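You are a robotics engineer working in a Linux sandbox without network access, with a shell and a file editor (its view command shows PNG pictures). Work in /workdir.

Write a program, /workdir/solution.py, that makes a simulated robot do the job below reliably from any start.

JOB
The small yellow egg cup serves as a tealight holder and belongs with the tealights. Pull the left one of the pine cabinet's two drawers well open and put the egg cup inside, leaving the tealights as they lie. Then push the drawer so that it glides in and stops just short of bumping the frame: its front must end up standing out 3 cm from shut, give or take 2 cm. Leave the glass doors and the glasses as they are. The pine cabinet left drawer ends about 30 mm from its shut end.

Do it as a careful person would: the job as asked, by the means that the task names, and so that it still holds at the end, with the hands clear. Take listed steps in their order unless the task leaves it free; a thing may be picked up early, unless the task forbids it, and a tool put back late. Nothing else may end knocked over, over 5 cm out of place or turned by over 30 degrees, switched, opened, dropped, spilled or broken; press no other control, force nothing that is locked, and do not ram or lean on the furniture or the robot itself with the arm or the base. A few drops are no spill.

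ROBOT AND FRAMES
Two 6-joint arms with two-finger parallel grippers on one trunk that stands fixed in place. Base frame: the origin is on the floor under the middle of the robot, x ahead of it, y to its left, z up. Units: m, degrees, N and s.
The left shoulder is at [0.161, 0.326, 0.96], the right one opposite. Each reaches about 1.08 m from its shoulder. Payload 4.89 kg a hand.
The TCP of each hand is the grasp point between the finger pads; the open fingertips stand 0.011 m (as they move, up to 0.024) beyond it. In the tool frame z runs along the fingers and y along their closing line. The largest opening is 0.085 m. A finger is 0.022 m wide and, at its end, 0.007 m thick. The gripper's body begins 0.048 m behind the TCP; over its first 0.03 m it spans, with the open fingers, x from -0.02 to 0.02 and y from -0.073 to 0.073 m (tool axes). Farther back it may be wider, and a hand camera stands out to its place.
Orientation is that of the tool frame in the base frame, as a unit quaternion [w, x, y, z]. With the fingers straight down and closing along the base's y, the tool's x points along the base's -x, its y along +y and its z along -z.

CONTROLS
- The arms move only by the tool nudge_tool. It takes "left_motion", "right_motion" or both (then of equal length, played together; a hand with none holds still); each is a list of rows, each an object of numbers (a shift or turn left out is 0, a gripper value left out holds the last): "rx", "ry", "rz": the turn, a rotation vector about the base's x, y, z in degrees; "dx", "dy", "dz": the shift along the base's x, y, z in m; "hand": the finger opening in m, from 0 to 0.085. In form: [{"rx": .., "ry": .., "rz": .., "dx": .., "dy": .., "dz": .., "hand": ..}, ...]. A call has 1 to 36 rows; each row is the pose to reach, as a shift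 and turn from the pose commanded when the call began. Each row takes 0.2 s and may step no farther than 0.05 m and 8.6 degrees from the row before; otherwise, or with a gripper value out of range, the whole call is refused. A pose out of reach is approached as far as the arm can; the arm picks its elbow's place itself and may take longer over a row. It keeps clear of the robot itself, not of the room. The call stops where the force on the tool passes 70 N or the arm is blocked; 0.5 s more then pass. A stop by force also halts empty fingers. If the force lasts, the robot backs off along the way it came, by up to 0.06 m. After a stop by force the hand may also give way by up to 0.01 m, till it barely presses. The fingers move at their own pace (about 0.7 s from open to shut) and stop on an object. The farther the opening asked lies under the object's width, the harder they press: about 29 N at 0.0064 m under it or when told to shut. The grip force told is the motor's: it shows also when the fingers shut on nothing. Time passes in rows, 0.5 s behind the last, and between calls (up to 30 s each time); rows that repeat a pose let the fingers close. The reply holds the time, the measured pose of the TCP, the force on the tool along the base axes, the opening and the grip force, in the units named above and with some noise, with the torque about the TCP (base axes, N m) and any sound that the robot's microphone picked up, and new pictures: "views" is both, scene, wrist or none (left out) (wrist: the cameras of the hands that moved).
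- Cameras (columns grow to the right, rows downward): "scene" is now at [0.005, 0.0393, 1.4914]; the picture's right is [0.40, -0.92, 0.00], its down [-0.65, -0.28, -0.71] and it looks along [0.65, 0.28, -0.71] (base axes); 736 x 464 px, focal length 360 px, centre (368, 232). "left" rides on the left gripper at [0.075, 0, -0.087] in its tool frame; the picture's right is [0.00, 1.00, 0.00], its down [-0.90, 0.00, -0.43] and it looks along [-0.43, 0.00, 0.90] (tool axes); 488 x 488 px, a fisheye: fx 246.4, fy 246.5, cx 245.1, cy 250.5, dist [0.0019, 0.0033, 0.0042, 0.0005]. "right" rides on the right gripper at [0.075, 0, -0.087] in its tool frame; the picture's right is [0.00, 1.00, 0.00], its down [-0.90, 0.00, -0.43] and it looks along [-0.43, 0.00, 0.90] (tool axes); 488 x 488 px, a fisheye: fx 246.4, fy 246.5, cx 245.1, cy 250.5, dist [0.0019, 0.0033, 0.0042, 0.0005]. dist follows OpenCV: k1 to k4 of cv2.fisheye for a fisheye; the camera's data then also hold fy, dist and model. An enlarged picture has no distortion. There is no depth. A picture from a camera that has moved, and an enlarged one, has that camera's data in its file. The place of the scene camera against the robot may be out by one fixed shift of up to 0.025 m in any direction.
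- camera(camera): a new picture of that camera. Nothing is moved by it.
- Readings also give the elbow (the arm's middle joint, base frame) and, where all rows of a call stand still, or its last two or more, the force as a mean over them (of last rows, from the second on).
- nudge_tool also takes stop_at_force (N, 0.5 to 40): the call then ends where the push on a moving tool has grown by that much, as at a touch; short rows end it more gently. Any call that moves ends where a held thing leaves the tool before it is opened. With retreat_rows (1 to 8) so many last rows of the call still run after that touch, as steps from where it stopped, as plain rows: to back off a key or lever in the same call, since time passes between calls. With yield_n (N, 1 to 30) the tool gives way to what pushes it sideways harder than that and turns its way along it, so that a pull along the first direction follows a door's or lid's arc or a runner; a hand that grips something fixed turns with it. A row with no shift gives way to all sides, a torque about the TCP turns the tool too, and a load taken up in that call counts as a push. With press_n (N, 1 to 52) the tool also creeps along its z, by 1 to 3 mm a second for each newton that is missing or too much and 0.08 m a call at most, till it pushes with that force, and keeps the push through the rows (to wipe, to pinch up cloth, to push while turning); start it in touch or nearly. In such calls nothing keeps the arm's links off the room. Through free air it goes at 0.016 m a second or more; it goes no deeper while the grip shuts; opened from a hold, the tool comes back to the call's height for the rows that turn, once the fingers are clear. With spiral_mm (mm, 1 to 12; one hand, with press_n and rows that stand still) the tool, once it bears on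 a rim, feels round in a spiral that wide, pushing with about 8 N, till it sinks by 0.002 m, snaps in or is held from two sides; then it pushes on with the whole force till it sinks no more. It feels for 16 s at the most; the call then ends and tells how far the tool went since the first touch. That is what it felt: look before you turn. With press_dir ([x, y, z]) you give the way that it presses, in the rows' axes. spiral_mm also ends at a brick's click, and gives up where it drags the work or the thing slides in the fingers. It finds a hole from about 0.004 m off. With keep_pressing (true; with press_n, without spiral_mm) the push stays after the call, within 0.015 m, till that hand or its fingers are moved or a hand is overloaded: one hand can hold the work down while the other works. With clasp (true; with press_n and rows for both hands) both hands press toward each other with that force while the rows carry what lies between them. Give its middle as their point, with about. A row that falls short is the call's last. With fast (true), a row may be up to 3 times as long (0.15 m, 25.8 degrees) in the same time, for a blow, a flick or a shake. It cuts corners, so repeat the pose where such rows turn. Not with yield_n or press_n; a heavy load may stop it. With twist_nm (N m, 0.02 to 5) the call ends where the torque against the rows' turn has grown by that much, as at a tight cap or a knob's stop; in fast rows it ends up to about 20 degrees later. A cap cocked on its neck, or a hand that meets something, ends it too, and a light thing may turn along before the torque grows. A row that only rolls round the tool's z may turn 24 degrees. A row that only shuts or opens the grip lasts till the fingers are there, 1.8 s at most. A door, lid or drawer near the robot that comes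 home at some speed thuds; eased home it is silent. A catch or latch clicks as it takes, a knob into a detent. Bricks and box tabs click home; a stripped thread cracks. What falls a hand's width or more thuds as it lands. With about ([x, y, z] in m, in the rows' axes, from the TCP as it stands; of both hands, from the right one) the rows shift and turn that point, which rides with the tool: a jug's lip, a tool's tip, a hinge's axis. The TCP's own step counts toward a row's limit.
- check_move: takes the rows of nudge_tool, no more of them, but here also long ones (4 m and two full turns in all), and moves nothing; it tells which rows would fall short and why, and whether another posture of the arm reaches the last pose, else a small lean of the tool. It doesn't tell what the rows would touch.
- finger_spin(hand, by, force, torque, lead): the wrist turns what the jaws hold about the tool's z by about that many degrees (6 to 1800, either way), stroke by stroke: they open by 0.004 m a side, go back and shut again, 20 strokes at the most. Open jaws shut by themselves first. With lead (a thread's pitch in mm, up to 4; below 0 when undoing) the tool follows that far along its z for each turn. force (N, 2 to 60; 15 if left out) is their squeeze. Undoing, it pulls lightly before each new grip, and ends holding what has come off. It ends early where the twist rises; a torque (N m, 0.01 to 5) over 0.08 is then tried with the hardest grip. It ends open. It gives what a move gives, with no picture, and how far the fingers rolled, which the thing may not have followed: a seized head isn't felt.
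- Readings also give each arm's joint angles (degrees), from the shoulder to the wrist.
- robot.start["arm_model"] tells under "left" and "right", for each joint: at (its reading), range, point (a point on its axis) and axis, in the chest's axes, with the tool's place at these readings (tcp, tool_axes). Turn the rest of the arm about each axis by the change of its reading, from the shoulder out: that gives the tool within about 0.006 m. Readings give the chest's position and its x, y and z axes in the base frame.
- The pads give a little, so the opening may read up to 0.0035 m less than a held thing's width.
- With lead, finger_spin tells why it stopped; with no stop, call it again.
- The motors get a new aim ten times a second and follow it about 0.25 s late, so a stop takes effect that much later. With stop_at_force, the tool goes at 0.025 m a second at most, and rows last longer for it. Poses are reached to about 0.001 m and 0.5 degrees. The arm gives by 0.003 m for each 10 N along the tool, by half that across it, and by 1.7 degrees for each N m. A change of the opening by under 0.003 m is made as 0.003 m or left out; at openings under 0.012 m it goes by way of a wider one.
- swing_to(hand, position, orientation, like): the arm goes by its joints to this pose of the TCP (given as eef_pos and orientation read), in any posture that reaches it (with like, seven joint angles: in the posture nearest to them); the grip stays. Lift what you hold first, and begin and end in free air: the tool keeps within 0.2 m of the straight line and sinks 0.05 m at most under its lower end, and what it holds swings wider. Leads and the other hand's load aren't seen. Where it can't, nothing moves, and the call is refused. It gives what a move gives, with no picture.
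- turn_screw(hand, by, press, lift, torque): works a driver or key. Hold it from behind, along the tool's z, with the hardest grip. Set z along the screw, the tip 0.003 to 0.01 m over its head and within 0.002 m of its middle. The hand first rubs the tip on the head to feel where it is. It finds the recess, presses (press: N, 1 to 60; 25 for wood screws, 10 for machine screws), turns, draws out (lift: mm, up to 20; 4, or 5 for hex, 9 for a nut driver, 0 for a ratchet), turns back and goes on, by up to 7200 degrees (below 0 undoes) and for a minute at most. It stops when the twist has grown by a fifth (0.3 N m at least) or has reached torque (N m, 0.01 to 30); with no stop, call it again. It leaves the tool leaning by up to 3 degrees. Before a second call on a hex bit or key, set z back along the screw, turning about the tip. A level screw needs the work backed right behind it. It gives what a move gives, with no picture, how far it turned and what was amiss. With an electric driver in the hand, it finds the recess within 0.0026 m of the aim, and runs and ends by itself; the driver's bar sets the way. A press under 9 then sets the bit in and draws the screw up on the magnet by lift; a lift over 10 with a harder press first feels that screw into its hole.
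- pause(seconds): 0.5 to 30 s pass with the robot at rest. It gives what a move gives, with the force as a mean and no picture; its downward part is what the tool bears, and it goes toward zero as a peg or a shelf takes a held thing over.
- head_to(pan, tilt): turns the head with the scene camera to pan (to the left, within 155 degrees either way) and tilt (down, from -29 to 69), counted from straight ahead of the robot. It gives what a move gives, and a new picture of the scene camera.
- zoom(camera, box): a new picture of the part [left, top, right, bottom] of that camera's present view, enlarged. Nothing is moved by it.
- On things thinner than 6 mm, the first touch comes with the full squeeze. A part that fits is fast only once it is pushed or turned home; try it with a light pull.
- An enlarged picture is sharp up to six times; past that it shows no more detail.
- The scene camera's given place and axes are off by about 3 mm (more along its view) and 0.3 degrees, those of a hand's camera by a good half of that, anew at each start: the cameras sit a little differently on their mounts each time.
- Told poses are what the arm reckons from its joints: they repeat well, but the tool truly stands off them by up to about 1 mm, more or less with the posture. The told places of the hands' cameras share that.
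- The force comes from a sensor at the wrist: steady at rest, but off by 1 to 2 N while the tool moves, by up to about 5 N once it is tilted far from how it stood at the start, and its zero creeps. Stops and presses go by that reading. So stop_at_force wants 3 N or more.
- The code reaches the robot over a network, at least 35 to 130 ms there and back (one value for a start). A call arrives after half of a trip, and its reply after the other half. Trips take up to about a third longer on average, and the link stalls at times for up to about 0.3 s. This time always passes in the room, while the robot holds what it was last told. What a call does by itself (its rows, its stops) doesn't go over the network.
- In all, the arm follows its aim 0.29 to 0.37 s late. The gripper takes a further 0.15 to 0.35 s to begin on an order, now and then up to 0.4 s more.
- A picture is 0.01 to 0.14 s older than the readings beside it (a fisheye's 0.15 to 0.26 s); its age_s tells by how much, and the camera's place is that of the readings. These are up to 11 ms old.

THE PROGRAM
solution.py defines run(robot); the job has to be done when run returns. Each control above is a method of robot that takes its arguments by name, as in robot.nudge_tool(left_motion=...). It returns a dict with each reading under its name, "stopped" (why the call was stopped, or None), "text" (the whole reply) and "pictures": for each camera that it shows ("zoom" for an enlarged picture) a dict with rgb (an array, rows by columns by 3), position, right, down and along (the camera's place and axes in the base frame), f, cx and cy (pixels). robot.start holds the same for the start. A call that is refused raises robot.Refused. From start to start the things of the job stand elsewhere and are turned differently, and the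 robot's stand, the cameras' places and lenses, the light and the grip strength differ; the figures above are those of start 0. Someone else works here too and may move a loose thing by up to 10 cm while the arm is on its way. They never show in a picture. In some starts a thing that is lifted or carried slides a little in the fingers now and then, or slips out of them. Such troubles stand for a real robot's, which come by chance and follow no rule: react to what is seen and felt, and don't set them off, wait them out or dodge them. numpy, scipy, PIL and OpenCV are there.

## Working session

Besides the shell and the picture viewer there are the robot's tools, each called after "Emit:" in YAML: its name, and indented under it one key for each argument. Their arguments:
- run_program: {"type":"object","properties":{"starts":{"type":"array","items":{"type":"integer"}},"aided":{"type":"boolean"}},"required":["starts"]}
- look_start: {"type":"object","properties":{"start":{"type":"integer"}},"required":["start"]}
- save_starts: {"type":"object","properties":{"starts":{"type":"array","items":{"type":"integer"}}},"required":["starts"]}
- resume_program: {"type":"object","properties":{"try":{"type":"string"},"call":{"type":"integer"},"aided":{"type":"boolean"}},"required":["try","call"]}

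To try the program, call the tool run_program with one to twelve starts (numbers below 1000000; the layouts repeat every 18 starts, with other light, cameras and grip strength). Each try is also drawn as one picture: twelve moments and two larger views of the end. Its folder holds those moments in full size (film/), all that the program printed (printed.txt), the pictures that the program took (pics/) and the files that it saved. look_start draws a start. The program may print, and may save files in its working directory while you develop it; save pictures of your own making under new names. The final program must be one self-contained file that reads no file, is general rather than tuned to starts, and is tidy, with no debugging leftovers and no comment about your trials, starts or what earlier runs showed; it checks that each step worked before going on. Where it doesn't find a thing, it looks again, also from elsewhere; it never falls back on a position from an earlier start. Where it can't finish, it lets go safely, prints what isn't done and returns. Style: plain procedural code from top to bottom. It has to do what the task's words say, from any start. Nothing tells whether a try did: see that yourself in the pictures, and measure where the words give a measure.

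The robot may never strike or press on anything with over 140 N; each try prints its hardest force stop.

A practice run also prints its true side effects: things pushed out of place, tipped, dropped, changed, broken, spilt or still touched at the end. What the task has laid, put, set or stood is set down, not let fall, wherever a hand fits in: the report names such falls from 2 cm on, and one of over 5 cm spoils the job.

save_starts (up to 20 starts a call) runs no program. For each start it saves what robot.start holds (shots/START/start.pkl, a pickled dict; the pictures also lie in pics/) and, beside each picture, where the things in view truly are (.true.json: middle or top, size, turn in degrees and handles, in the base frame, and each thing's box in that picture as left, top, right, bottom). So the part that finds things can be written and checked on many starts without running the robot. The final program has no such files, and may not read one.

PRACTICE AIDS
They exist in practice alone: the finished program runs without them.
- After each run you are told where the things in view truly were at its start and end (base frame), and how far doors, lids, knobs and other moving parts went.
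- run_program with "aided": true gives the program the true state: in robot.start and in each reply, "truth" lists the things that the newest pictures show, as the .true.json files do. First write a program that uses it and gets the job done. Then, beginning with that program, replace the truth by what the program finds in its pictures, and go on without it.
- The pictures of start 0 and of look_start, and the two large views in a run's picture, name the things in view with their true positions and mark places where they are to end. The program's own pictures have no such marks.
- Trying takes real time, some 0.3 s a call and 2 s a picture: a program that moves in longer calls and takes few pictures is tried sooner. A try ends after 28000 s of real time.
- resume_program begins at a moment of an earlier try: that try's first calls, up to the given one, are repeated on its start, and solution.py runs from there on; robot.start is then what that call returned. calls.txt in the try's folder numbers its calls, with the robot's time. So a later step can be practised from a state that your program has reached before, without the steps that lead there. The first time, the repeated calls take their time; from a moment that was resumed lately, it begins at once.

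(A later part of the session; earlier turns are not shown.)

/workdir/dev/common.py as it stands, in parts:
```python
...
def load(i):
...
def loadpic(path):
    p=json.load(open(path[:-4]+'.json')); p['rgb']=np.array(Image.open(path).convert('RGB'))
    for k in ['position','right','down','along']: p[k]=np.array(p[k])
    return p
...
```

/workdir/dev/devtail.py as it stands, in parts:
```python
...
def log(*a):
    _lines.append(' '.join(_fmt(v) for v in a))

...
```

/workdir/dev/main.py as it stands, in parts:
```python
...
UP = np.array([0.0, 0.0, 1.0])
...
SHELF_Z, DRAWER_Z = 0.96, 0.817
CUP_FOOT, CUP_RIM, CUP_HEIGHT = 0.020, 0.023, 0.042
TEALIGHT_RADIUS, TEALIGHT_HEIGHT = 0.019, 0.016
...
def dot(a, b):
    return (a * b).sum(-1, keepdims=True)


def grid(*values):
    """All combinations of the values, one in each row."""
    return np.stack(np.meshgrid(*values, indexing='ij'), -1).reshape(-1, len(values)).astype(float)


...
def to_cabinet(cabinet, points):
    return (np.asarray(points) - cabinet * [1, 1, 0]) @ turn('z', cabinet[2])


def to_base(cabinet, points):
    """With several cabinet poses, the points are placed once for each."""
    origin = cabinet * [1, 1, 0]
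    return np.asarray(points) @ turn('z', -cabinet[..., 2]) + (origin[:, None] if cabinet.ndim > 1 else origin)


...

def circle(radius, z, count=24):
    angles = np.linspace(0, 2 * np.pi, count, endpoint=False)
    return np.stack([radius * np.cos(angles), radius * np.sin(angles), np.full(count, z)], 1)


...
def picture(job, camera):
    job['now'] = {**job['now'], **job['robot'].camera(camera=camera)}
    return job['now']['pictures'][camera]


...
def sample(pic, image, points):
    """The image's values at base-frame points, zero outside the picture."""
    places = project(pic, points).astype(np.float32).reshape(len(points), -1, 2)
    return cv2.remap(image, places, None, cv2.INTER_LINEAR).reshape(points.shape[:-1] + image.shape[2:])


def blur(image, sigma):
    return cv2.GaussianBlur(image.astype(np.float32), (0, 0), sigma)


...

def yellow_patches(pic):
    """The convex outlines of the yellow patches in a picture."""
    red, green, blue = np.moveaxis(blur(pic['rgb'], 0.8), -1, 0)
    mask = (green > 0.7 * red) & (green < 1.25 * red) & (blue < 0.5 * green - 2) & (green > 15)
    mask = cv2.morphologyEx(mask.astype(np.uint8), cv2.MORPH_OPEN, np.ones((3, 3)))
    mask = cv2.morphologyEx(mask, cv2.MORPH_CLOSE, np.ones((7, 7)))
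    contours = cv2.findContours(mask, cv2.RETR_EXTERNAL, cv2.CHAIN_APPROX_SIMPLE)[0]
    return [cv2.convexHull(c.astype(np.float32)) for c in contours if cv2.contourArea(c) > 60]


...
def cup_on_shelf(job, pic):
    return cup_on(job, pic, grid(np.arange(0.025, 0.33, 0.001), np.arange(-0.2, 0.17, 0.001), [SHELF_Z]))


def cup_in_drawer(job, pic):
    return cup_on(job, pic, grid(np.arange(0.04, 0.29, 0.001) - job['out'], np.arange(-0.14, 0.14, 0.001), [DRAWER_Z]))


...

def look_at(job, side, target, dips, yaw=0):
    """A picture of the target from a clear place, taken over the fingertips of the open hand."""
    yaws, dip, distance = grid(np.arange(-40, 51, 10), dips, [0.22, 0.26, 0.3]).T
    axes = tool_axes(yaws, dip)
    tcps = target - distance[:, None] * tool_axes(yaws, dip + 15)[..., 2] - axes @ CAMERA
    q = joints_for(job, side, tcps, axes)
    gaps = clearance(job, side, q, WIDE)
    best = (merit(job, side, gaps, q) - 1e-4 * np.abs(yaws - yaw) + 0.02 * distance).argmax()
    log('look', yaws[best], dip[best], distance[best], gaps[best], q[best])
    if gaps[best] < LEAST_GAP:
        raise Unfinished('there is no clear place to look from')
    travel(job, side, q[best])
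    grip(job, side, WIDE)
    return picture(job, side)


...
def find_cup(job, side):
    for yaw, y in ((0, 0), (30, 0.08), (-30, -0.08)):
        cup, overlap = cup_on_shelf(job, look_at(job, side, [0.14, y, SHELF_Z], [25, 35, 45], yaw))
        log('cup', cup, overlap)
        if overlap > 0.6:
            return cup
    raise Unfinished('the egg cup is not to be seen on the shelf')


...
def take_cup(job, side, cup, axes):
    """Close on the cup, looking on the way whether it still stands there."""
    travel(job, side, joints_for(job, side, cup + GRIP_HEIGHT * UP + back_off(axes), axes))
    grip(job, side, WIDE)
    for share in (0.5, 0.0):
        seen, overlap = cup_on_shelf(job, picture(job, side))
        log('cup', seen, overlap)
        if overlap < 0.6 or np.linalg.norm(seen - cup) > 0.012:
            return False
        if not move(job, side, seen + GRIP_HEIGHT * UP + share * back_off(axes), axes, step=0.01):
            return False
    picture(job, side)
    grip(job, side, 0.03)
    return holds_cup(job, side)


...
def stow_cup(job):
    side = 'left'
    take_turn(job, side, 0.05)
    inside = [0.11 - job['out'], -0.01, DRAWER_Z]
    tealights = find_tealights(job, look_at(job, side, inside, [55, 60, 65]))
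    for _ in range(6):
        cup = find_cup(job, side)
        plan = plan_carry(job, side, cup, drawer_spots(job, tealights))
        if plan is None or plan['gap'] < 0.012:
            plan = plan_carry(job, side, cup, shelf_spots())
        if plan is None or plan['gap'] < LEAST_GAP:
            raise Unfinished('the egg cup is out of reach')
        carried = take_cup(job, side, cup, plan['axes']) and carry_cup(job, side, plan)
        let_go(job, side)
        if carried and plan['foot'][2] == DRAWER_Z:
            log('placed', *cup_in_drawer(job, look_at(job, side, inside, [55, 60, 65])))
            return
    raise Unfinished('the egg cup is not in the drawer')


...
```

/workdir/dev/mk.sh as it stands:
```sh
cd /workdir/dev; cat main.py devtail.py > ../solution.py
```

```bash
cd /workdir; sed -n 312,426p dev/main.py; cat dev/mont.py; python3 dev/mont.py /tmp/m.png 3 488 runs/007_start1/pics/{020,022,029,031,034,036}_left.png
```

```text
        job['now'] = job['robot'].nudge_tool(**{side + '_motion': rows}, **options)
        if job['now']['stopped'] or np.linalg.norm(base_pose(job, side)[0] - tcp - shifts[-1]) > 0.008:
            return False
    return True


def move(job, side, tcp, axes=None, step=0.02, **options):
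    """Move the tool in a straight line."""
    start, start_axes = base_pose(job, side)
    end_axes = start_axes if axes is None else turn('z', job['cabinet'][2]) @ axes
    return follow(job, side, np.array([start, to_base(job['cabinet'], tcp)]), np.array([start_axes, end_axes]),
                  step, **options)


def grip(job, side, opening):
    """Send the fingers to an opening and tell where they came to rest."""
    if abs(job['now'][side + '_grip_width'] - opening) > 0.002:
        job['now'] = job['robot'].nudge_tool(**{side + '_motion': [{'hand': opening}] * 2})
    return job['now'][side + '_grip_width']


def travel(job, side, goal):
    """Bring an empty hand to the joint angles goal, round all obstacles."""
    for _ in range(3):
        if np.abs(joints(job, side) - goal).max() < 1:
            return
        path = route(job, side, goal, job['now'][side + '_grip_width'])
        if path is not None and follow(job, side, *arm_links(side, path)[:2], 0.04):
            return
    raise Unfinished(f'the {side} arm finds no clear way')


def take_turn(job, side, opening):
    """Fold the other arm out of the way and ready this hand."""
    travel(job, OTHER[side], FOLDED)
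    grip(job, side, opening)


# ---------------------------------------------------------------- seeing

def picture(job, camera):
    job['now'] = {**job['now'], **job['robot'].camera(camera=camera)}
    return job['now']['pictures'][camera]


def camera_axes(pic):
    return np.array([pic['right'], pic['down'], pic['along']])


def project(pic, points):
    """Pixel places of base-frame points."""
    x, y, z = np.moveaxis((points - pic['position']) @ camera_axes(pic).T, -1, 0)
    if pic.get('model') == 'fisheye':
        radius = np.hypot(x, y) + 1e-9
        angle = np.arctan2(radius, z)
        scale = angle * np.polyval([*pic['dist'][::-1], 1], angle ** 2) / radius
    else:
        scale = 1 / np.maximum(z, 1e-3)
    return np.stack([pic['cx'] + pic['f'] * scale * x, pic['cy'] + pic.get('fy', pic['f']) * scale * y], -1) - 0.5


def sample(pic, image, points):
    """The image's values at base-frame points, zero outside the picture."""
    places = project(pic, points).astype(np.float32).reshape(len(points), -1, 2)
    return cv2.remap(image, places, None, cv2.INTER_LINEAR).reshape(points.shape[:-1] + image.shape[2:])


def blur(image, sigma):
    return cv2.GaussianBlur(image.astype(np.float32), (0, 0), sigma)


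def woodiness(pic):
    red, _, blue = np.moveaxis(blur(pic['rgb'], 0.7), -1, 0)
    return np.clip(((red - blue) / (red + blue + 10) - 0.15) / 0.3, 0, 1)


def edge_maps(pic, sigma):
    """How much each pixel looks like the wood's outline, and like a dark seam in the wood."""
    wood = woodiness(pic)
    soft = blur(wood, sigma)
    outline = np.hypot(cv2.Sobel(soft, -1, 1, 0), cv2.Sobel(soft, -1, 0, 1)) * sigma / 3
    dark = cv2.morphologyEx(np.log(blur(pic['rgb'][..., 0], 0.6) + 10), cv2.MORPH_BLACKHAT, np.ones((5, 5)))
    return outline, blur(np.clip(dark / 0.3, 0, 1) * (blur(wood, 3) > 0.7), sigma) * sigma


def poses_round(cabinet, step):
    return cabinet + grid(*[np.arange(-5, 6)] * 3) * [step, step, 130 * step]


def rough_cabinet(pics):
    """The cabinet pose that puts wood inside its outline and none outside, and how many edges agree."""
    poses = grid(np.arange(0.3, 1.15, 0.04), np.arange(-0.7, 0.9, 0.04), np.arange(-90, 91, 6))
    for width, step in ((0.07, 0.015), (0.03, 0.006), (0.015, 0.0)):
        score = np.zeros(len(poses))
        for pic in pics:
            wood = woodiness(pic)
            for line, outward in zip(OUTLINE, OUTWARD):
                for aside in (outward * width, outward * width / 2):
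                    inner, outer = (sample(pic, wood, to_base(poses, line_points([line], 0.07) + s * aside))
                                    for s in (-1, 1))
                    score += (inner - 1.5 * outer).mean(-1) / 2
        best = poses[score.argmax()]
        poses = poses_round(best, step)
    return best, score.max()


def fine_cabinet(pics, cabinet):
    """The nearby pose that lays the outline and the seams on the pictures' edges."""
    for sigma, step in ((3, 0.003), (1.5, 0.0015), (1, 0.0006)):
        poses = poses_round(cabinet, step)
        score = sum(sample(pic, image, to_base(poses, line_points(lines, 0.015))).sum(-1)
                    for pic in pics for image, lines in zip(edge_maps(pic, sigma), (OUTLINE, SEAMS)))
        cabinet = poses[score.argmax()]
    return cabinet

import sys, glob
from PIL import Image
import numpy as np
out,cols,w=sys.argv[1],int(sys.argv[2]),int(sys.argv[3])
ims=[Image.open(f).convert('RGB') for f in sys.argv[4:]]
ims=[i.resize((w,int(w*i.size[1]/i.size[0]))) for i in ims]
h=max(i.size[1] for i in ims)
M=Image.new('RGB',(cols*w,h*((len(ims)+cols-1)//cols)))
for k,i in enumerate(ims): M.paste(i,((k%cols)*w,(k//cols)*h))
Image.fromarray((255*(np.array(M)/255.)**0.75).astype(np.uint8)).save(out)
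```

View /tmp/m.png

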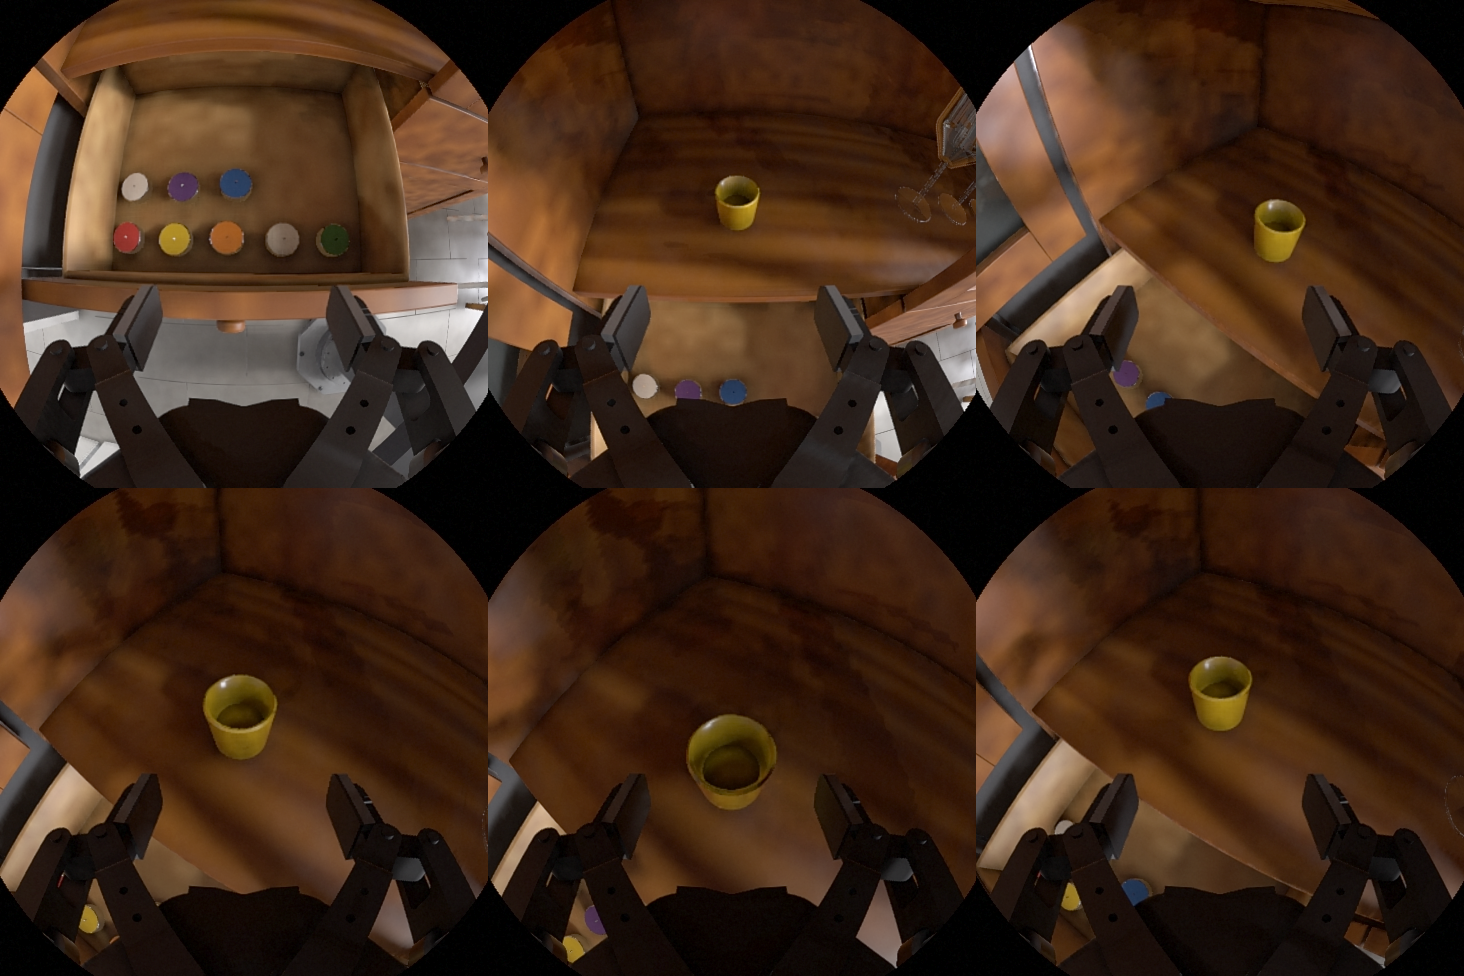

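```bash
cd /workdir; cat > dev/b1.py <<'E'
import sys; sys.path.insert(0,'dev')
from common import *
import main as M
rows=[]
for n in ['020','022','029','031','034','036']:
    p=loadpic(f'runs/007_start1/pics/{n}_left.png')
    r,g,b=np.moveaxis(M.blur(p['rgb'],0.8),-1,0)
    rat=(g+1)/(r+1); sat=(g-b)/(g+2)
    im=np.dstack([np.clip((rat-0.3)/0.7,0,1)]*3)*255*(sat>0.4)[...,None]
    rows.append(cv2.applyColorMap(im.astype(np.uint8),cv2.COLORMAP_JET))
cv2.imwrite('/tmp/m.png',np.vstack([np.hstack(rows[:3]),np.hstack(rows[3:])]))
p=loadpic(f'runs/007_start1/pics/034_left.png')
print(M.blur(p['rgb'],0.8)[220:330:6,242].round())
p=loadpic(f'runs/007_start1/pics/022_left.png')
print(M.blur(p['rgb'],0.8)[170:240:5,250].round())
E
python3 dev/b1.py; python3 - <<'E'
import pickle
d=pickle.load(open('/workdir/runs/007_start1/data.pkl','rb'))
for n,name,kw,r in d[:22]:
    for t in r.get('truth',[]) or []:
        if 'egg' in t['name']: print(n,t)
E
```

```text
[[30. 12.  3.]
 [51. 32.  7.]
 [78. 59. 10.]
 [71. 52.  4.]
 [59. 43.  2.]
 [42. 30.  1.]
 [21. 11.  0.]
 [31. 19.  0.]
 [38. 24.  1.]
 [29. 14.  0.]
 [28. 12.  0.]
 [26. 12.  1.]
 [19.  7.  0.]
 [13.  4.  0.]
 [54. 35.  2.]
 [98. 64. 10.]
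 [92. 60.  9.]
 [58. 33.  8.]
 [53. 28. 13.]]
[[ 36.  14.   3.]
 [ 59.  36.  13.]
 [ 80.  59.  25.]
 [ 57.  41.   8.]
 [ 36.  24.   1.]
 [ 22.  11.   0.]
 [ 25.  13.   0.]
 [ 69.  50.  17.]
 [129.  91.   9.]
 [124.  85.   7.]
 [117.  81.   7.]
 [100.  69.   5.]
 [ 68.  40.   5.]
 [ 65.  32.   8.]]
0 {'name': 'egg cup', 'centre': [0.824, -0.141, 0.981], 'size': [0.046, 0.046, 0.042], 'yaw': -7.0, 'tilt': 0, 'foot_top_z': [0.96, 1.002]}
1 {'name': 'egg cup', 'centre': [0.824, -0.141, 0.981], 'size': [0.046, 0.046, 0.042], 'yaw': -7.0, 'tilt': 0, 'foot_top_z': [0.96, 1.002]}
2 {'name': 'egg cup', 'centre': [0.824, -0.141, 0.981], 'size': [0.046, 0.046, 0.042], 'yaw': -7.0, 'tilt': 0, 'foot_top_z': [0.96, 1.002]}
3 {'name': 'egg cup', 'centre': [0.824, -0.141, 0.981], 'size': [0.046, 0.046, 0.042], 'yaw': -7.0, 'tilt': 0, 'foot_top_z': [0.96, 1.002]}
4 {'name': 'egg cup', 'centre': [0.824, -0.141, 0.981], 'size': [0.046, 0.046, 0.042], 'yaw': -7.0, 'tilt': 0, 'foot_top_z': [0.96, 1.002]}
5 {'name': 'egg cup', 'centre': [0.824, -0.141, 0.981], 'size': [0.046, 0.046, 0.042], 'yaw': -7.0, 'tilt': 0, 'foot_top_z': [0.96, 1.002]}
6 {'name': 'egg cup', 'centre': [0.824, -0.141, 0.981], 'size': [0.046, 0.046, 0.042], 'yaw': -7.0, 'tilt': 0, 'foot_top_z': [0.96, 1.002]}
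7 {'name': 'egg cup', 'centre': [0.824, -0.141, 0.981], 'size': [0.046, 0.046, 0.042], 'yaw': -7.0, 'tilt': 0, 'foot_top_z': [0.96, 1.002]}
8 {'name': 'egg cup', 'centre': [0.824, -0.141, 0.981], 'size': [0.046, 0.046, 0.042], 'yaw': -7.0, 'tilt': 0, 'foot_top_z': [0.96, 1.002]}
9 {'name': 'egg cup', 'centre': [0.824, -0.141, 0.981], 'size': [0.046, 0.046, 0.042], 'yaw': -7.0, 'tilt': 0, 'foot_top_z': [0.96, 1.002]}
10 {'name': 'egg cup', 'centre': [0.824, -0.141, 0.981], 'size': [0.046, 0.046, 0.042], 'yaw': -7.0, 'tilt': 0, 'foot_top_z': [0.96, 1.002]}
11 {'name': 'egg cup', 'centre': [0.824, -0.141, 0.981], 'size': [0.046, 0.046, 0.042], 'yaw': -7.0, 'tilt': 0, 'foot_top_z': [0.96, 1.002]}
12 {'name': 'egg cup', 'centre': [0.824, -0.141, 0.981], 'size': [0.046, 0.046, 0.042], 'yaw': -7.0, 'tilt': 0, 'foot_top_z': [0.96, 1.002]}
13 {'name': 'egg cup', 'centre': [0.824, -0.141, 0.981], 'size': [0.046, 0.046, 0.042], 'yaw': -7.0, 'tilt': 0, 'foot_top_z': [0.96, 1.002]}
14 {'name': 'egg cup', 'centre': [0.824, -0.141, 0.981], 'size': [0.046, 0.046, 0.042], 'yaw': -7.0, 'tilt': 0, 'foot_top_z': [0.96, 1.002]}
15 {'name': 'egg cup', 'centre': [0.824, -0.141, 0.981], 'size': [0.046, 0.046, 0.042], 'yaw': -7.0, 'tilt': 0, 'foot_top_z': [0.96, 1.002]}
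16 {'name': 'egg cup', 'centre': [0.824, -0.141, 0.981], 'size': [0.046, 0.046, 0.042], 'yaw': -7.0, 'tilt': 0, 'foot_top_z': [0.96, 1.002]}
17 {'name': 'egg cup', 'centre': [0.824, -0.141, 0.981], 'size': [0.046, 0.046, 0.042], 'yaw': -7.0, 'tilt': 0, 'foot_top_z': [0.96, 1.002]}
18 {'name': 'egg cup', 'centre': [0.824, -0.141, 0.981], 'size': [0.046, 0.046, 0.042], 'yaw': -7.0, 'tilt': 0, 'foot_top_z': [0.96, 1.002]}
19 {'name': 'egg cup', 'centre': [0.824, -0.141, 0.981], 'size': [0.046, 0.046, 0.042], 'yaw': -7.0, 'tilt': 0, 'foot_top_z': [0.96, 1.002]}
20 {'name': 'egg cup', 'centre': [0.824, -0.141, 0.981], 'size': [0.046, 0.046, 0.042], 'yaw': -7.0, 'tilt': 0, 'foot_top_z': [0.96, 1.002]}
21 {'name': 'egg cup', 'centre': [0.824, -0.141, 0.981], 'size': [0.046, 0.046, 0.042], 'yaw': -7.0, 'tilt': 0, 'foot_top_z': [0.96, 1.002]}
```

View /tmp/m.png

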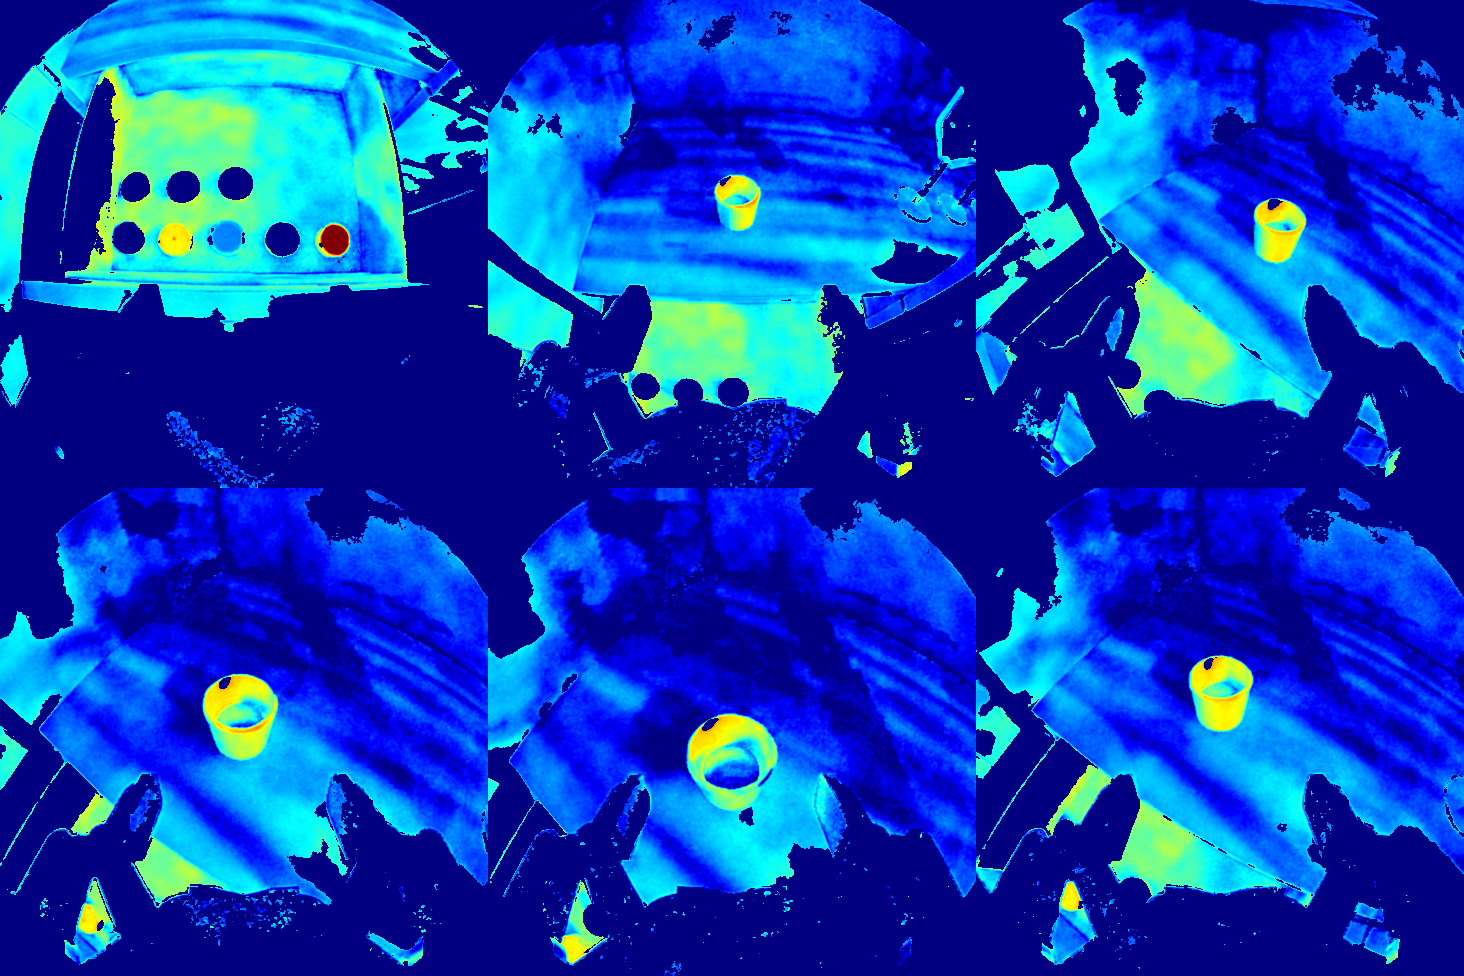

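```bash
cd /workdir; cat > dev/b2.py <<'E'
import sys; sys.path.insert(0,'dev')
from common import *
import main as M, time
from main import *
def yellowness(pic):
    red, green, blue = np.moveaxis(blur(pic['rgb'], 0.7), -1, 0)
    return (np.minimum(green, red) - blue) / (np.maximum(red, green) + 6)

def cup_contrast(job, pic, yellow, middles, axes, width):
    view = middles - M.to_cabinet(job['cabinet'], pic['position'])
    aside = unit(np.cross(view, UP))
    ring = circle(1, 0)
    outward = ring[:, :1] * aside[:, None] + ring[:, 1:2] * unit(np.cross(aside, view))[:, None]
    along = dot(outward, axes[:, None])
    across = unit(outward - along * axes[:, None])
    rim, foot = CUP_RIM * across + CUP_HEIGHT / 2 * axes[:, None], CUP_FOOT * across - CUP_HEIGHT / 2 * axes[:, None]
    edge = middles[:, None] + np.where(dot(rim - foot, outward) > 0, rim, foot)
    inner, outer = (sample(pic, yellow, M.to_base(job['cabinet'], edge + s * width * outward)) for s in (-1, 1))
    return inner - outer
def unit(v): return v/np.sqrt(dot(v,v)+1e-12)
def find(job,pic,low,high,z):
    y=yellowness(pic)
    places=grid(np.arange(low[0],high[0],0.004),np.arange(low[1],high[1],0.004),[z+CUP_HEIGHT/2])
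    for width,step in ((0.005,0.001),(0.002,0.0004),(0.0015,0)):
        c=cup_contrast(job,pic,y,places,np.tile(UP,(len(places),1)),width)
        sc=np.clip(c,-1,0.25).mean(-1)
        b=sc.argmax(); best=places[b]; q=np.percentile(c[b],25)
        print('   ',best.round(4),sc[b].round(3),q.round(3),end='')
        places=best+grid(np.arange(-5,6),np.arange(-5,6),[0])*step
    print()
    return best
if __name__=='__main__':
    job={'cabinet':np.array([0.7411,-0.0501,-44.89]),'out':0.2036}
    print(M.to_cabinet(job['cabinet'],[0.824,-0.141,0.981]))
    rows=[]
    for n in ['020','022','029','031','034','036']:
        p=loadpic(f'runs/007_start1/pics/{n}_left.png')
        t=time.time(); find(job,p,(0.025,-0.2),(0.33,0.17),SHELF_Z);find(job,p,(0.05-0.2036,-0.14),(0.08,0.14),DRAWER_Z)
        rows.append(cv2.applyColorMap((np.clip(yellowness(p)/0.8,0,1)*255).astype(np.uint8),cv2.COLORMAP_JET))
    cv2.imwrite('/tmp/m.png',np.vstack([np.hstack(rows[:3]),np.hstack(rows[3:])]))
E
python3 dev/b2.py
```

```text
[ 0.12288407 -0.00589279  0.981     ]
    [ 0.045 -0.132  0.981] 0.131 0.037    [ 0.043 -0.127  0.981] 0.096 0.003    [ 0.041 -0.125  0.981] 0.085 0.004
    [-0.1336  0.08    0.838 ] 0.141 0.001    [-0.1346  0.075   0.838 ] 0.095 -0.001    [-0.1346  0.075   0.838 ] 0.081 -0.001
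    [ 0.121 -0.008  0.981] 0.213 0.199    [ 0.122 -0.005  0.981] 0.141 0.095    [ 0.1216 -0.0042  0.981 ] 0.11 0.073
    [-0.0536  0.032   0.838 ] 0.087 0.001    [-0.0526  0.03    0.838 ] 0.083 -0.002    [-0.0526  0.03    0.838 ] 0.075 -0.001
    [ 0.121 -0.008  0.981] 0.218 0.24    [ 0.123 -0.005  0.981] 0.173 0.15    [ 0.125  -0.0038  0.981 ] 0.132 0.113
    [-0.1016  0.028   0.838 ] 0.105 0.009    [-0.1016  0.029   0.838 ] 0.082 0.012    [-0.102  0.029  0.838] 0.071 0.01
    [ 0.121 -0.008  0.981] 0.243 0.252    [ 0.124 -0.004  0.981] 0.204 0.201    [ 0.1236 -0.0036  0.981 ] 0.172 0.16
    [-0.1496  0.08    0.838 ] 0.12 0.007    [-0.1506  0.08    0.838 ] 0.076 0.016    [-0.1514  0.0808  0.838 ] 0.063 0.022
    [ 0.121 -0.004  0.981] 0.238 0.246    [ 0.122 -0.004  0.981] 0.196 0.173    [ 0.1228 -0.0044  0.981 ] 0.161 0.11
    [-0.1216  0.068   0.838 ] 0.159 0.108    [-0.1236  0.07    0.838 ] 0.131 0.045    [-0.1228  0.07    0.838 ] 0.113 0.04
    [ 0.121 -0.004  0.981] 0.239 0.274    [ 0.123 -0.003  0.981] 0.197 0.168    [ 0.1234 -0.0038  0.981 ] 0.165 0.138
    [-0.1496  0.08    0.838 ] 0.119 0.002    [-0.1466  0.079   0.838 ] 0.097 0.017    [-0.147   0.0794  0.838 ] 0.081 0.015
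```

View /tmp/m.png

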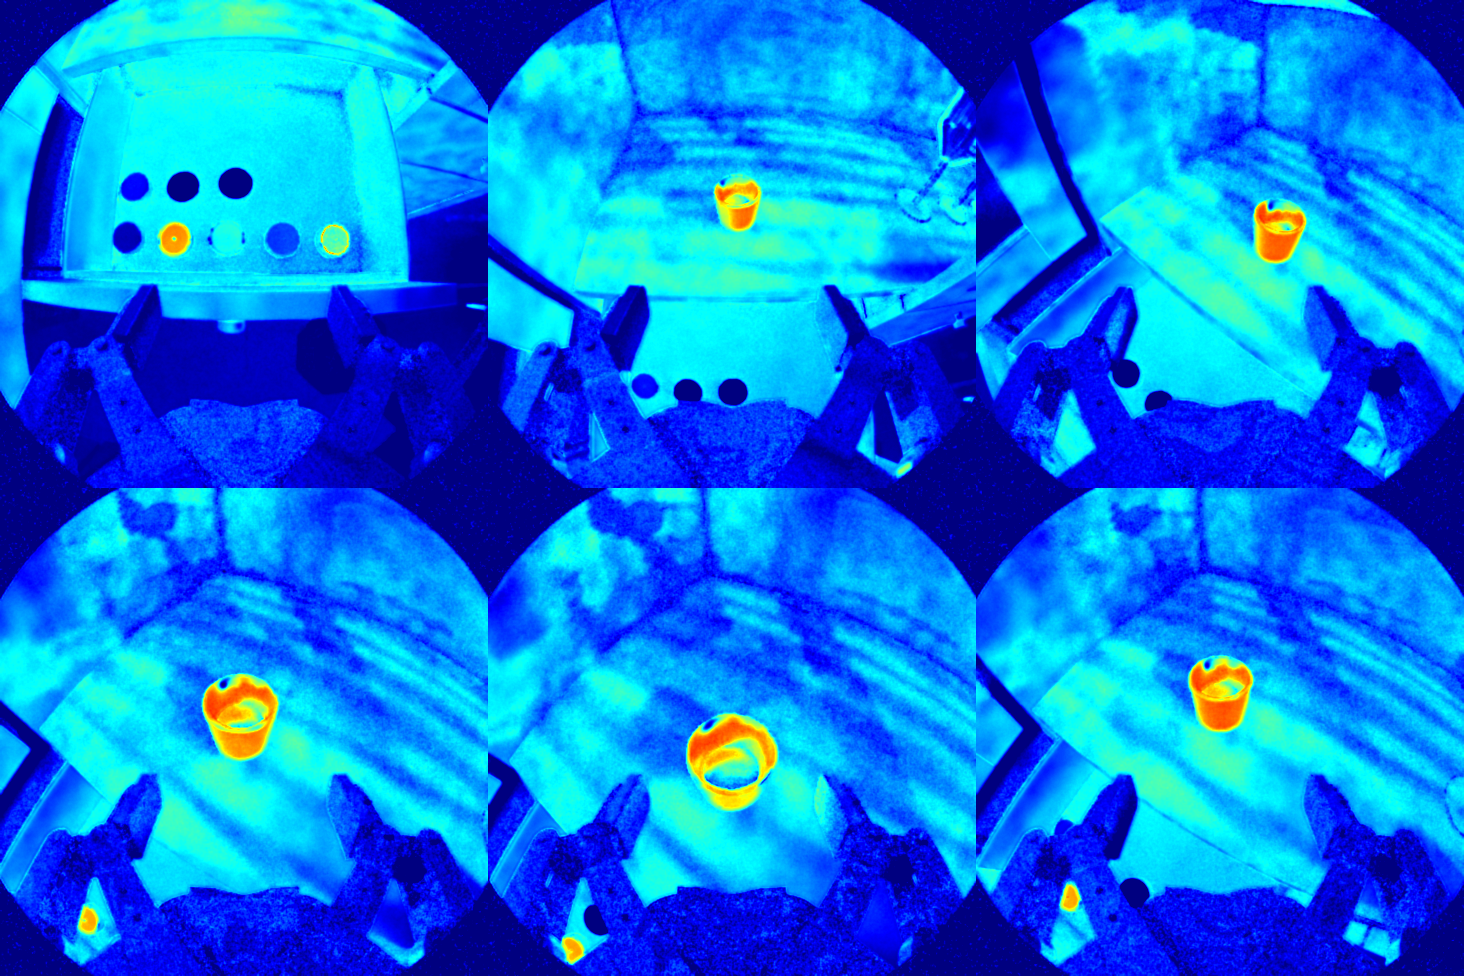

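```bash
cd /workdir; python3 - <<'E'
s=open('dev/main.py').read()
a=s.index('def yellow_patches(pic):'); b=s.index('def look_at(')
new='''def yellowness(pic):
    red, green, blue = np.moveaxis(blur(pic['rgb'], 0.7), -1, 0)
    return (np.minimum(red, green) - blue) / (np.maximum(red, green) + 6)


def cup_contrast(job, pic, middles, axes, width):
    """How much yellower the picture is inside than outside, all round the outline of a cup in each pose."""
    view = middles - to_cabinet(job['cabinet'], pic['position'])
    aside, ring = unit(np.cross(view, UP)), circle(1)
    outward = ring[:, :1] * aside[:, None] + ring[:, 1:2] * unit(np.cross(aside, view))[:, None]
    axes = axes[..., None, :]
    across = unit(outward - dot(outward, axes) * axes)
    rim, foot = CUP_RIM * across + CUP_HEIGHT / 2 * axes, CUP_FOOT * across - CUP_HEIGHT / 2 * axes
    outline = middles[:, None] + np.where(dot(rim - foot, outward) > 0, rim, foot)
    yellow = yellowness(pic)
    inner, outer = (sample(pic, yellow, to_base(job['cabinet'], outline + s * width * outward)) for s in (-1, 1))
    return inner - outer


def cup_among(job, pic, feet):
    """The foot of the standing cup, sought at and near the places feet; None if it isn't seen."""
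    contrast = np.percentile(cup_contrast(job, pic, feet + CUP_HEIGHT / 2 * UP, UP, 0.004), 25, axis=-1)
    foot = feet[contrast.argmax()]
    for width, step in ((0.003, 0.001), (0.0015, 0.0004)):
        feet = foot + step * grid(np.arange(-5, 6), np.arange(-5, 6), [0])
        foot = feet[np.minimum(cup_contrast(job, pic, feet + CUP_HEIGHT / 2 * UP, UP, width), 0.25).mean(-1).argmax()]
    log('cup', foot, contrast.max())
    return foot if contrast.max() > 0.1 else None


def shelf_places():
    return grid(np.arange(0.025, 0.32, 0.003), np.arange(-0.2, 0.16, 0.003), [SHELF_Z])


def drawer_places(job):
    return grid(np.arange(0.05, 0.272, 0.002) - job['out'], np.arange(-0.138, 0.139, 0.002), [DRAWER_Z])


def find_tealights(job, pic):
    """The places of the tealights: discs of their size and of one colour that differs from all round them."""
    places = drawer_places(job)
    colour = np.log(blur(pic['rgb'], 0.8) + 8)
    colour -= colour.mean(-1, keepdims=True)
    inner, outer = (sample(pic, colour, to_base(job['cabinet'], places[:, None] + circle(TEALIGHT_RADIUS + d, TEALIGHT_HEIGHT)))
                    for d in (-0.005, 0.005))
    own = np.median(inner, axis=1, keepdims=True)
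    score = (np.percentile(np.linalg.norm(outer - own, axis=-1), 20, axis=-1)
             - np.percentile(np.linalg.norm(inner - own, axis=-1), 80, axis=-1))
    found = []
    while score.max() > 0.04:
        found.append(places[score.argmax()])
        log('tealight', found[-1] + [job['out'], 0, 0], float(score.max()))
        score[np.linalg.norm(places - found[-1], axis=1) < 1.8 * TEALIGHT_RADIUS] = 0
    log('rest', float(score.max()))
    return np.array(found).reshape(-1, 3)


'''
s=s[:a]+new+s[b:]
s=s.replace("def circle(radius, z, count=24):","def circle(radius, z=0.0, count=24):")
s=s.replace('''def grid(*values):''','''def unit(vectors):
    return vectors / np.sqrt(dot(vectors, vectors) + 1e-12)


def grid(*values):''')
s=s.replace('''        cup, overlap = cup_on_shelf(job, look_at(job, side, [0.14, y, SHELF_Z], [25, 35, 45], yaw))
        log('cup', cup, overlap)
        if overlap > 0.6:
''','''        cup = cup_among(job, look_at(job, side, [0.14, y, SHELF_Z], [25, 35, 45], yaw), shelf_places())
        if cup is not None:
''')
s=s.replace('''        seen, overlap = cup_on_shelf(job, picture(job, side))
        log('cup', seen, overlap)
        if overlap < 0.6 or np.linalg.norm(seen - cup) > 0.012:
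''','''        seen = cup_among(job, picture(job, side), shelf_places())
        if seen is None or np.linalg.norm(seen - cup) > 0.012:
''')
s=s.replace("log('placed', *cup_in_drawer(job, look_at(job, side, inside, [55, 60, 65])))","cup_among(job, look_at(job, side, inside, [55, 60, 65]), drawer_places(job))")
open('dev/main.py','w').write(s)
E
cat > dev/b3.py <<'E'
import sys; sys.path.insert(0,'dev')
from common import *
import main as M
M.log=print
job={'cabinet':np.array([0.7411,-0.0501,-44.89]),'out':0.2036}
M.find_tealights(job,loadpic('runs/007_start1/pics/020_left.png'))
for n in ['020','022','029','031','034','036']:
    M.cup_among(job,loadpic(f'runs/007_start1/pics/{n}_left.png'),M.shelf_places())
M.cup_among(job,loadpic(f'runs/007_start1/pics/020_left.png'),M.drawer_places(job))
E
python3 dev/b3.py; sh dev/mk.sh
```

```text
tealight [0.132 0.002 0.817] 1.2670857906341553
tealight [0.13  0.064 0.817] 0.8451675176620483
tealight [0.068 0.072 0.817] 0.5490503311157227
tealight [0.07  0.134 0.817] 0.5399417281150818
tealight [0.132 0.126 0.817] 0.45047393441200256
tealight [ 0.066 -0.116  0.817] 0.4330628514289856
tealight [0.07  0.01  0.817] 0.42914602160453796
tealight [ 0.068 -0.05   0.817] 0.3132506310939789
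rest 0.014534235000610352
cup [ 0.041  -0.1248  0.96  ] 0.03824424
cup [ 0.1214 -0.0042  0.96  ] 0.16355717
cup [ 0.1256 -0.0034  0.96  ] 0.22712636
cup [ 0.1238 -0.0034  0.96  ] 0.2792393
cup [ 0.1228 -0.0046  0.96  ] 0.24711195
cup [ 0.1234 -0.0038  0.96  ] 0.27000403
cup [-0.1448  0.0566  0.817 ] 0.01706899
```

```bash
cd /workdir; sed -i 's/while score.max() > 0.04:/while score.max() > 0.07:/' dev/main.py; sh dev/mk.sh
```

```text
(no output)
```

Emit:
run_program:
  starts: [1,0]
  aided: true

```text
start 1: the program ran to its end; ended at 125 s after 65 calls; force stops 0; side effects: none; picture: runs/008_start1/film.png
truly, at the start (base frame, m): pine cabinet left drawer middle [0.811, -0.119, 0.851], slid to 0.0 (shut 0.0, open 0.215); egg cup middle [0.824, -0.141, 0.981], turned -7.0 degrees; tumbler middle [0.531, -0.4, 1.265], turned -142.0 degrees; tumbler middle [0.592, -0.335, 1.265], turned -132.0 degrees; tumbler middle [0.467, -0.463, 1.265], turned -130.0 degrees; pine cabinet right glass door middle [0.466, -0.339, 1.476], turned to 0.0 degrees (shut 0.0, open 92.0); pine cabinet left glass door middle [0.737, 0.222, 1.476], turned to 90.0 degrees (shut 0.0, open 92.0); wine glass middle [0.588, -0.423, 1.055], turned -133.0 degrees; tumbler middle [0.719, -0.212, 1.265], turned -133.0 degrees; wine glass middle [0.518, -0.491, 1.055], turned -129.0 degrees; wine glass middle [0.658, -0.352, 1.055], turned -131.0 degrees; coffee cup middle [0.541, -0.386, 1.523], turned -136.0 degrees; tumbler middle [0.781, -0.15, 1.265], turned -115.0 degrees; coffee cup middle [0.652, -0.279, 1.523], turned -136.0 degrees
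truly, at the end (base frame, m): pine cabinet left drawer middle [0.79, -0.098, 0.851], slid to 0.0298 (shut 0.0, open 0.215); egg cup middle [0.784, -0.195, 0.838], turned -38.0 degrees; pine cabinet left drawer inside top [0.835, -0.144, 0.817], turned -135.0 degrees; pine cabinet right glass door middle [0.466, -0.339, 1.476], turned to 0.0 degrees (shut 0.0, open 92.0)
truly, parts that move: pine cabinet left drawer slides from 0 (shut) to 215 (open) mm: 0 at the start, 0 to 203.6 on the way, 29.8 at the end; pine cabinet right glass door turns from 0 (shut) to 92 (open) degrees: 0 at the start, 0 to 0 on the way, 0 at the end; pine cabinet left glass door turns from 0 (shut) to 92 (open) degrees: 90 at the start, 90 to 90 on the way, 90 at the end; pine cabinet right drawer slides from 0 (shut) to 215 (open) mm: 0 at the start, 0 to 0 on the way, 0 at the end; pine cabinet left lower door turns from 0 (shut) to 92 (open) degrees: 0 at the start, 0 to 0 on the way, 0 at the end

start 0: the program ran to its end; ended at 189 s after 84 calls; force stops 0; side effects: none; picture: runs/008_start0/film.png
truly, at the start (base frame, m): pine cabinet left drawer middle [0.608, 0.439, 0.851], slid to 0.0 (shut 0.0, open 0.215); egg cup middle [0.63, 0.408, 0.981], turned 66.0 degrees; tumbler middle [0.608, 0.042, 1.265], turned -97.0 degrees; tumbler middle [0.606, 0.131, 1.265], turned -87.0 degrees; pine cabinet left glass door middle [0.314, 0.627, 1.476], turned to 90.0 degrees (shut 0.0, open 92.0); tumbler middle [0.608, -0.047, 1.265], turned -85.0 degrees; tumbler middle [0.606, 0.572, 1.265], turned -105.0 degrees; tumbler middle [0.606, 0.483, 1.265], turned -94.0 degrees; tumbler middle [0.608, 0.22, 1.265], turned -105.0 degrees; tumbler middle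 [0.609, 0.396, 1.265], turned -70.0 degrees; pine cabinet right glass door middle [0.519, 0.04, 1.476], turned to 0.0 degrees (shut 0.0, open 92.0); tumbler middle [0.609, 0.308, 1.265], turned -88.0 degrees; wine glass middle [0.723, 0.067, 1.055], turned -88.0 degrees; wine glass middle [0.722, 0.166, 1.055], turned -86.0 degrees; wine glass middle [0.722, -0.031, 1.055], turned -84.0 degrees; pine cabinet right drawer middle [0.608, 0.04, 0.851], slid to 0.0 (shut 0.0, open 0.215)
truly, at the end (base frame, m): pine cabinet left drawer middle [0.578, 0.439, 0.851], slid to 0.0295 (shut 0.0, open 0.215); egg cup middle [0.631, 0.358, 0.838], turned 36.0 degrees; pine cabinet left drawer inside top [0.643, 0.438, 0.817], turned -90.0 degrees
truly, parts that move: pine cabinet left drawer slides from 0 (shut) to 215 (open) mm: 0 at the start, 0 to 203.8 on the way, 29.5 at the end; pine cabinet left glass door turns from 0 (shut) to 92 (open) degrees: 90 at the start, 90 to 90 on the way, 90 at the end; pine cabinet right glass door turns from 0 (shut) to 92 (open) degrees: 0 at the start, 0 to 0 on the way, 0 at the end; pine cabinet right drawer slides from 0 (shut) to 215 (open) mm: 0 at the start, 0 to 0 on the way, 0 at the end; pine cabinet left lower door turns from 0 (shut) to 92 (open) degrees: 0 at the start, 0 to 0 on the way, 0 at the end
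```

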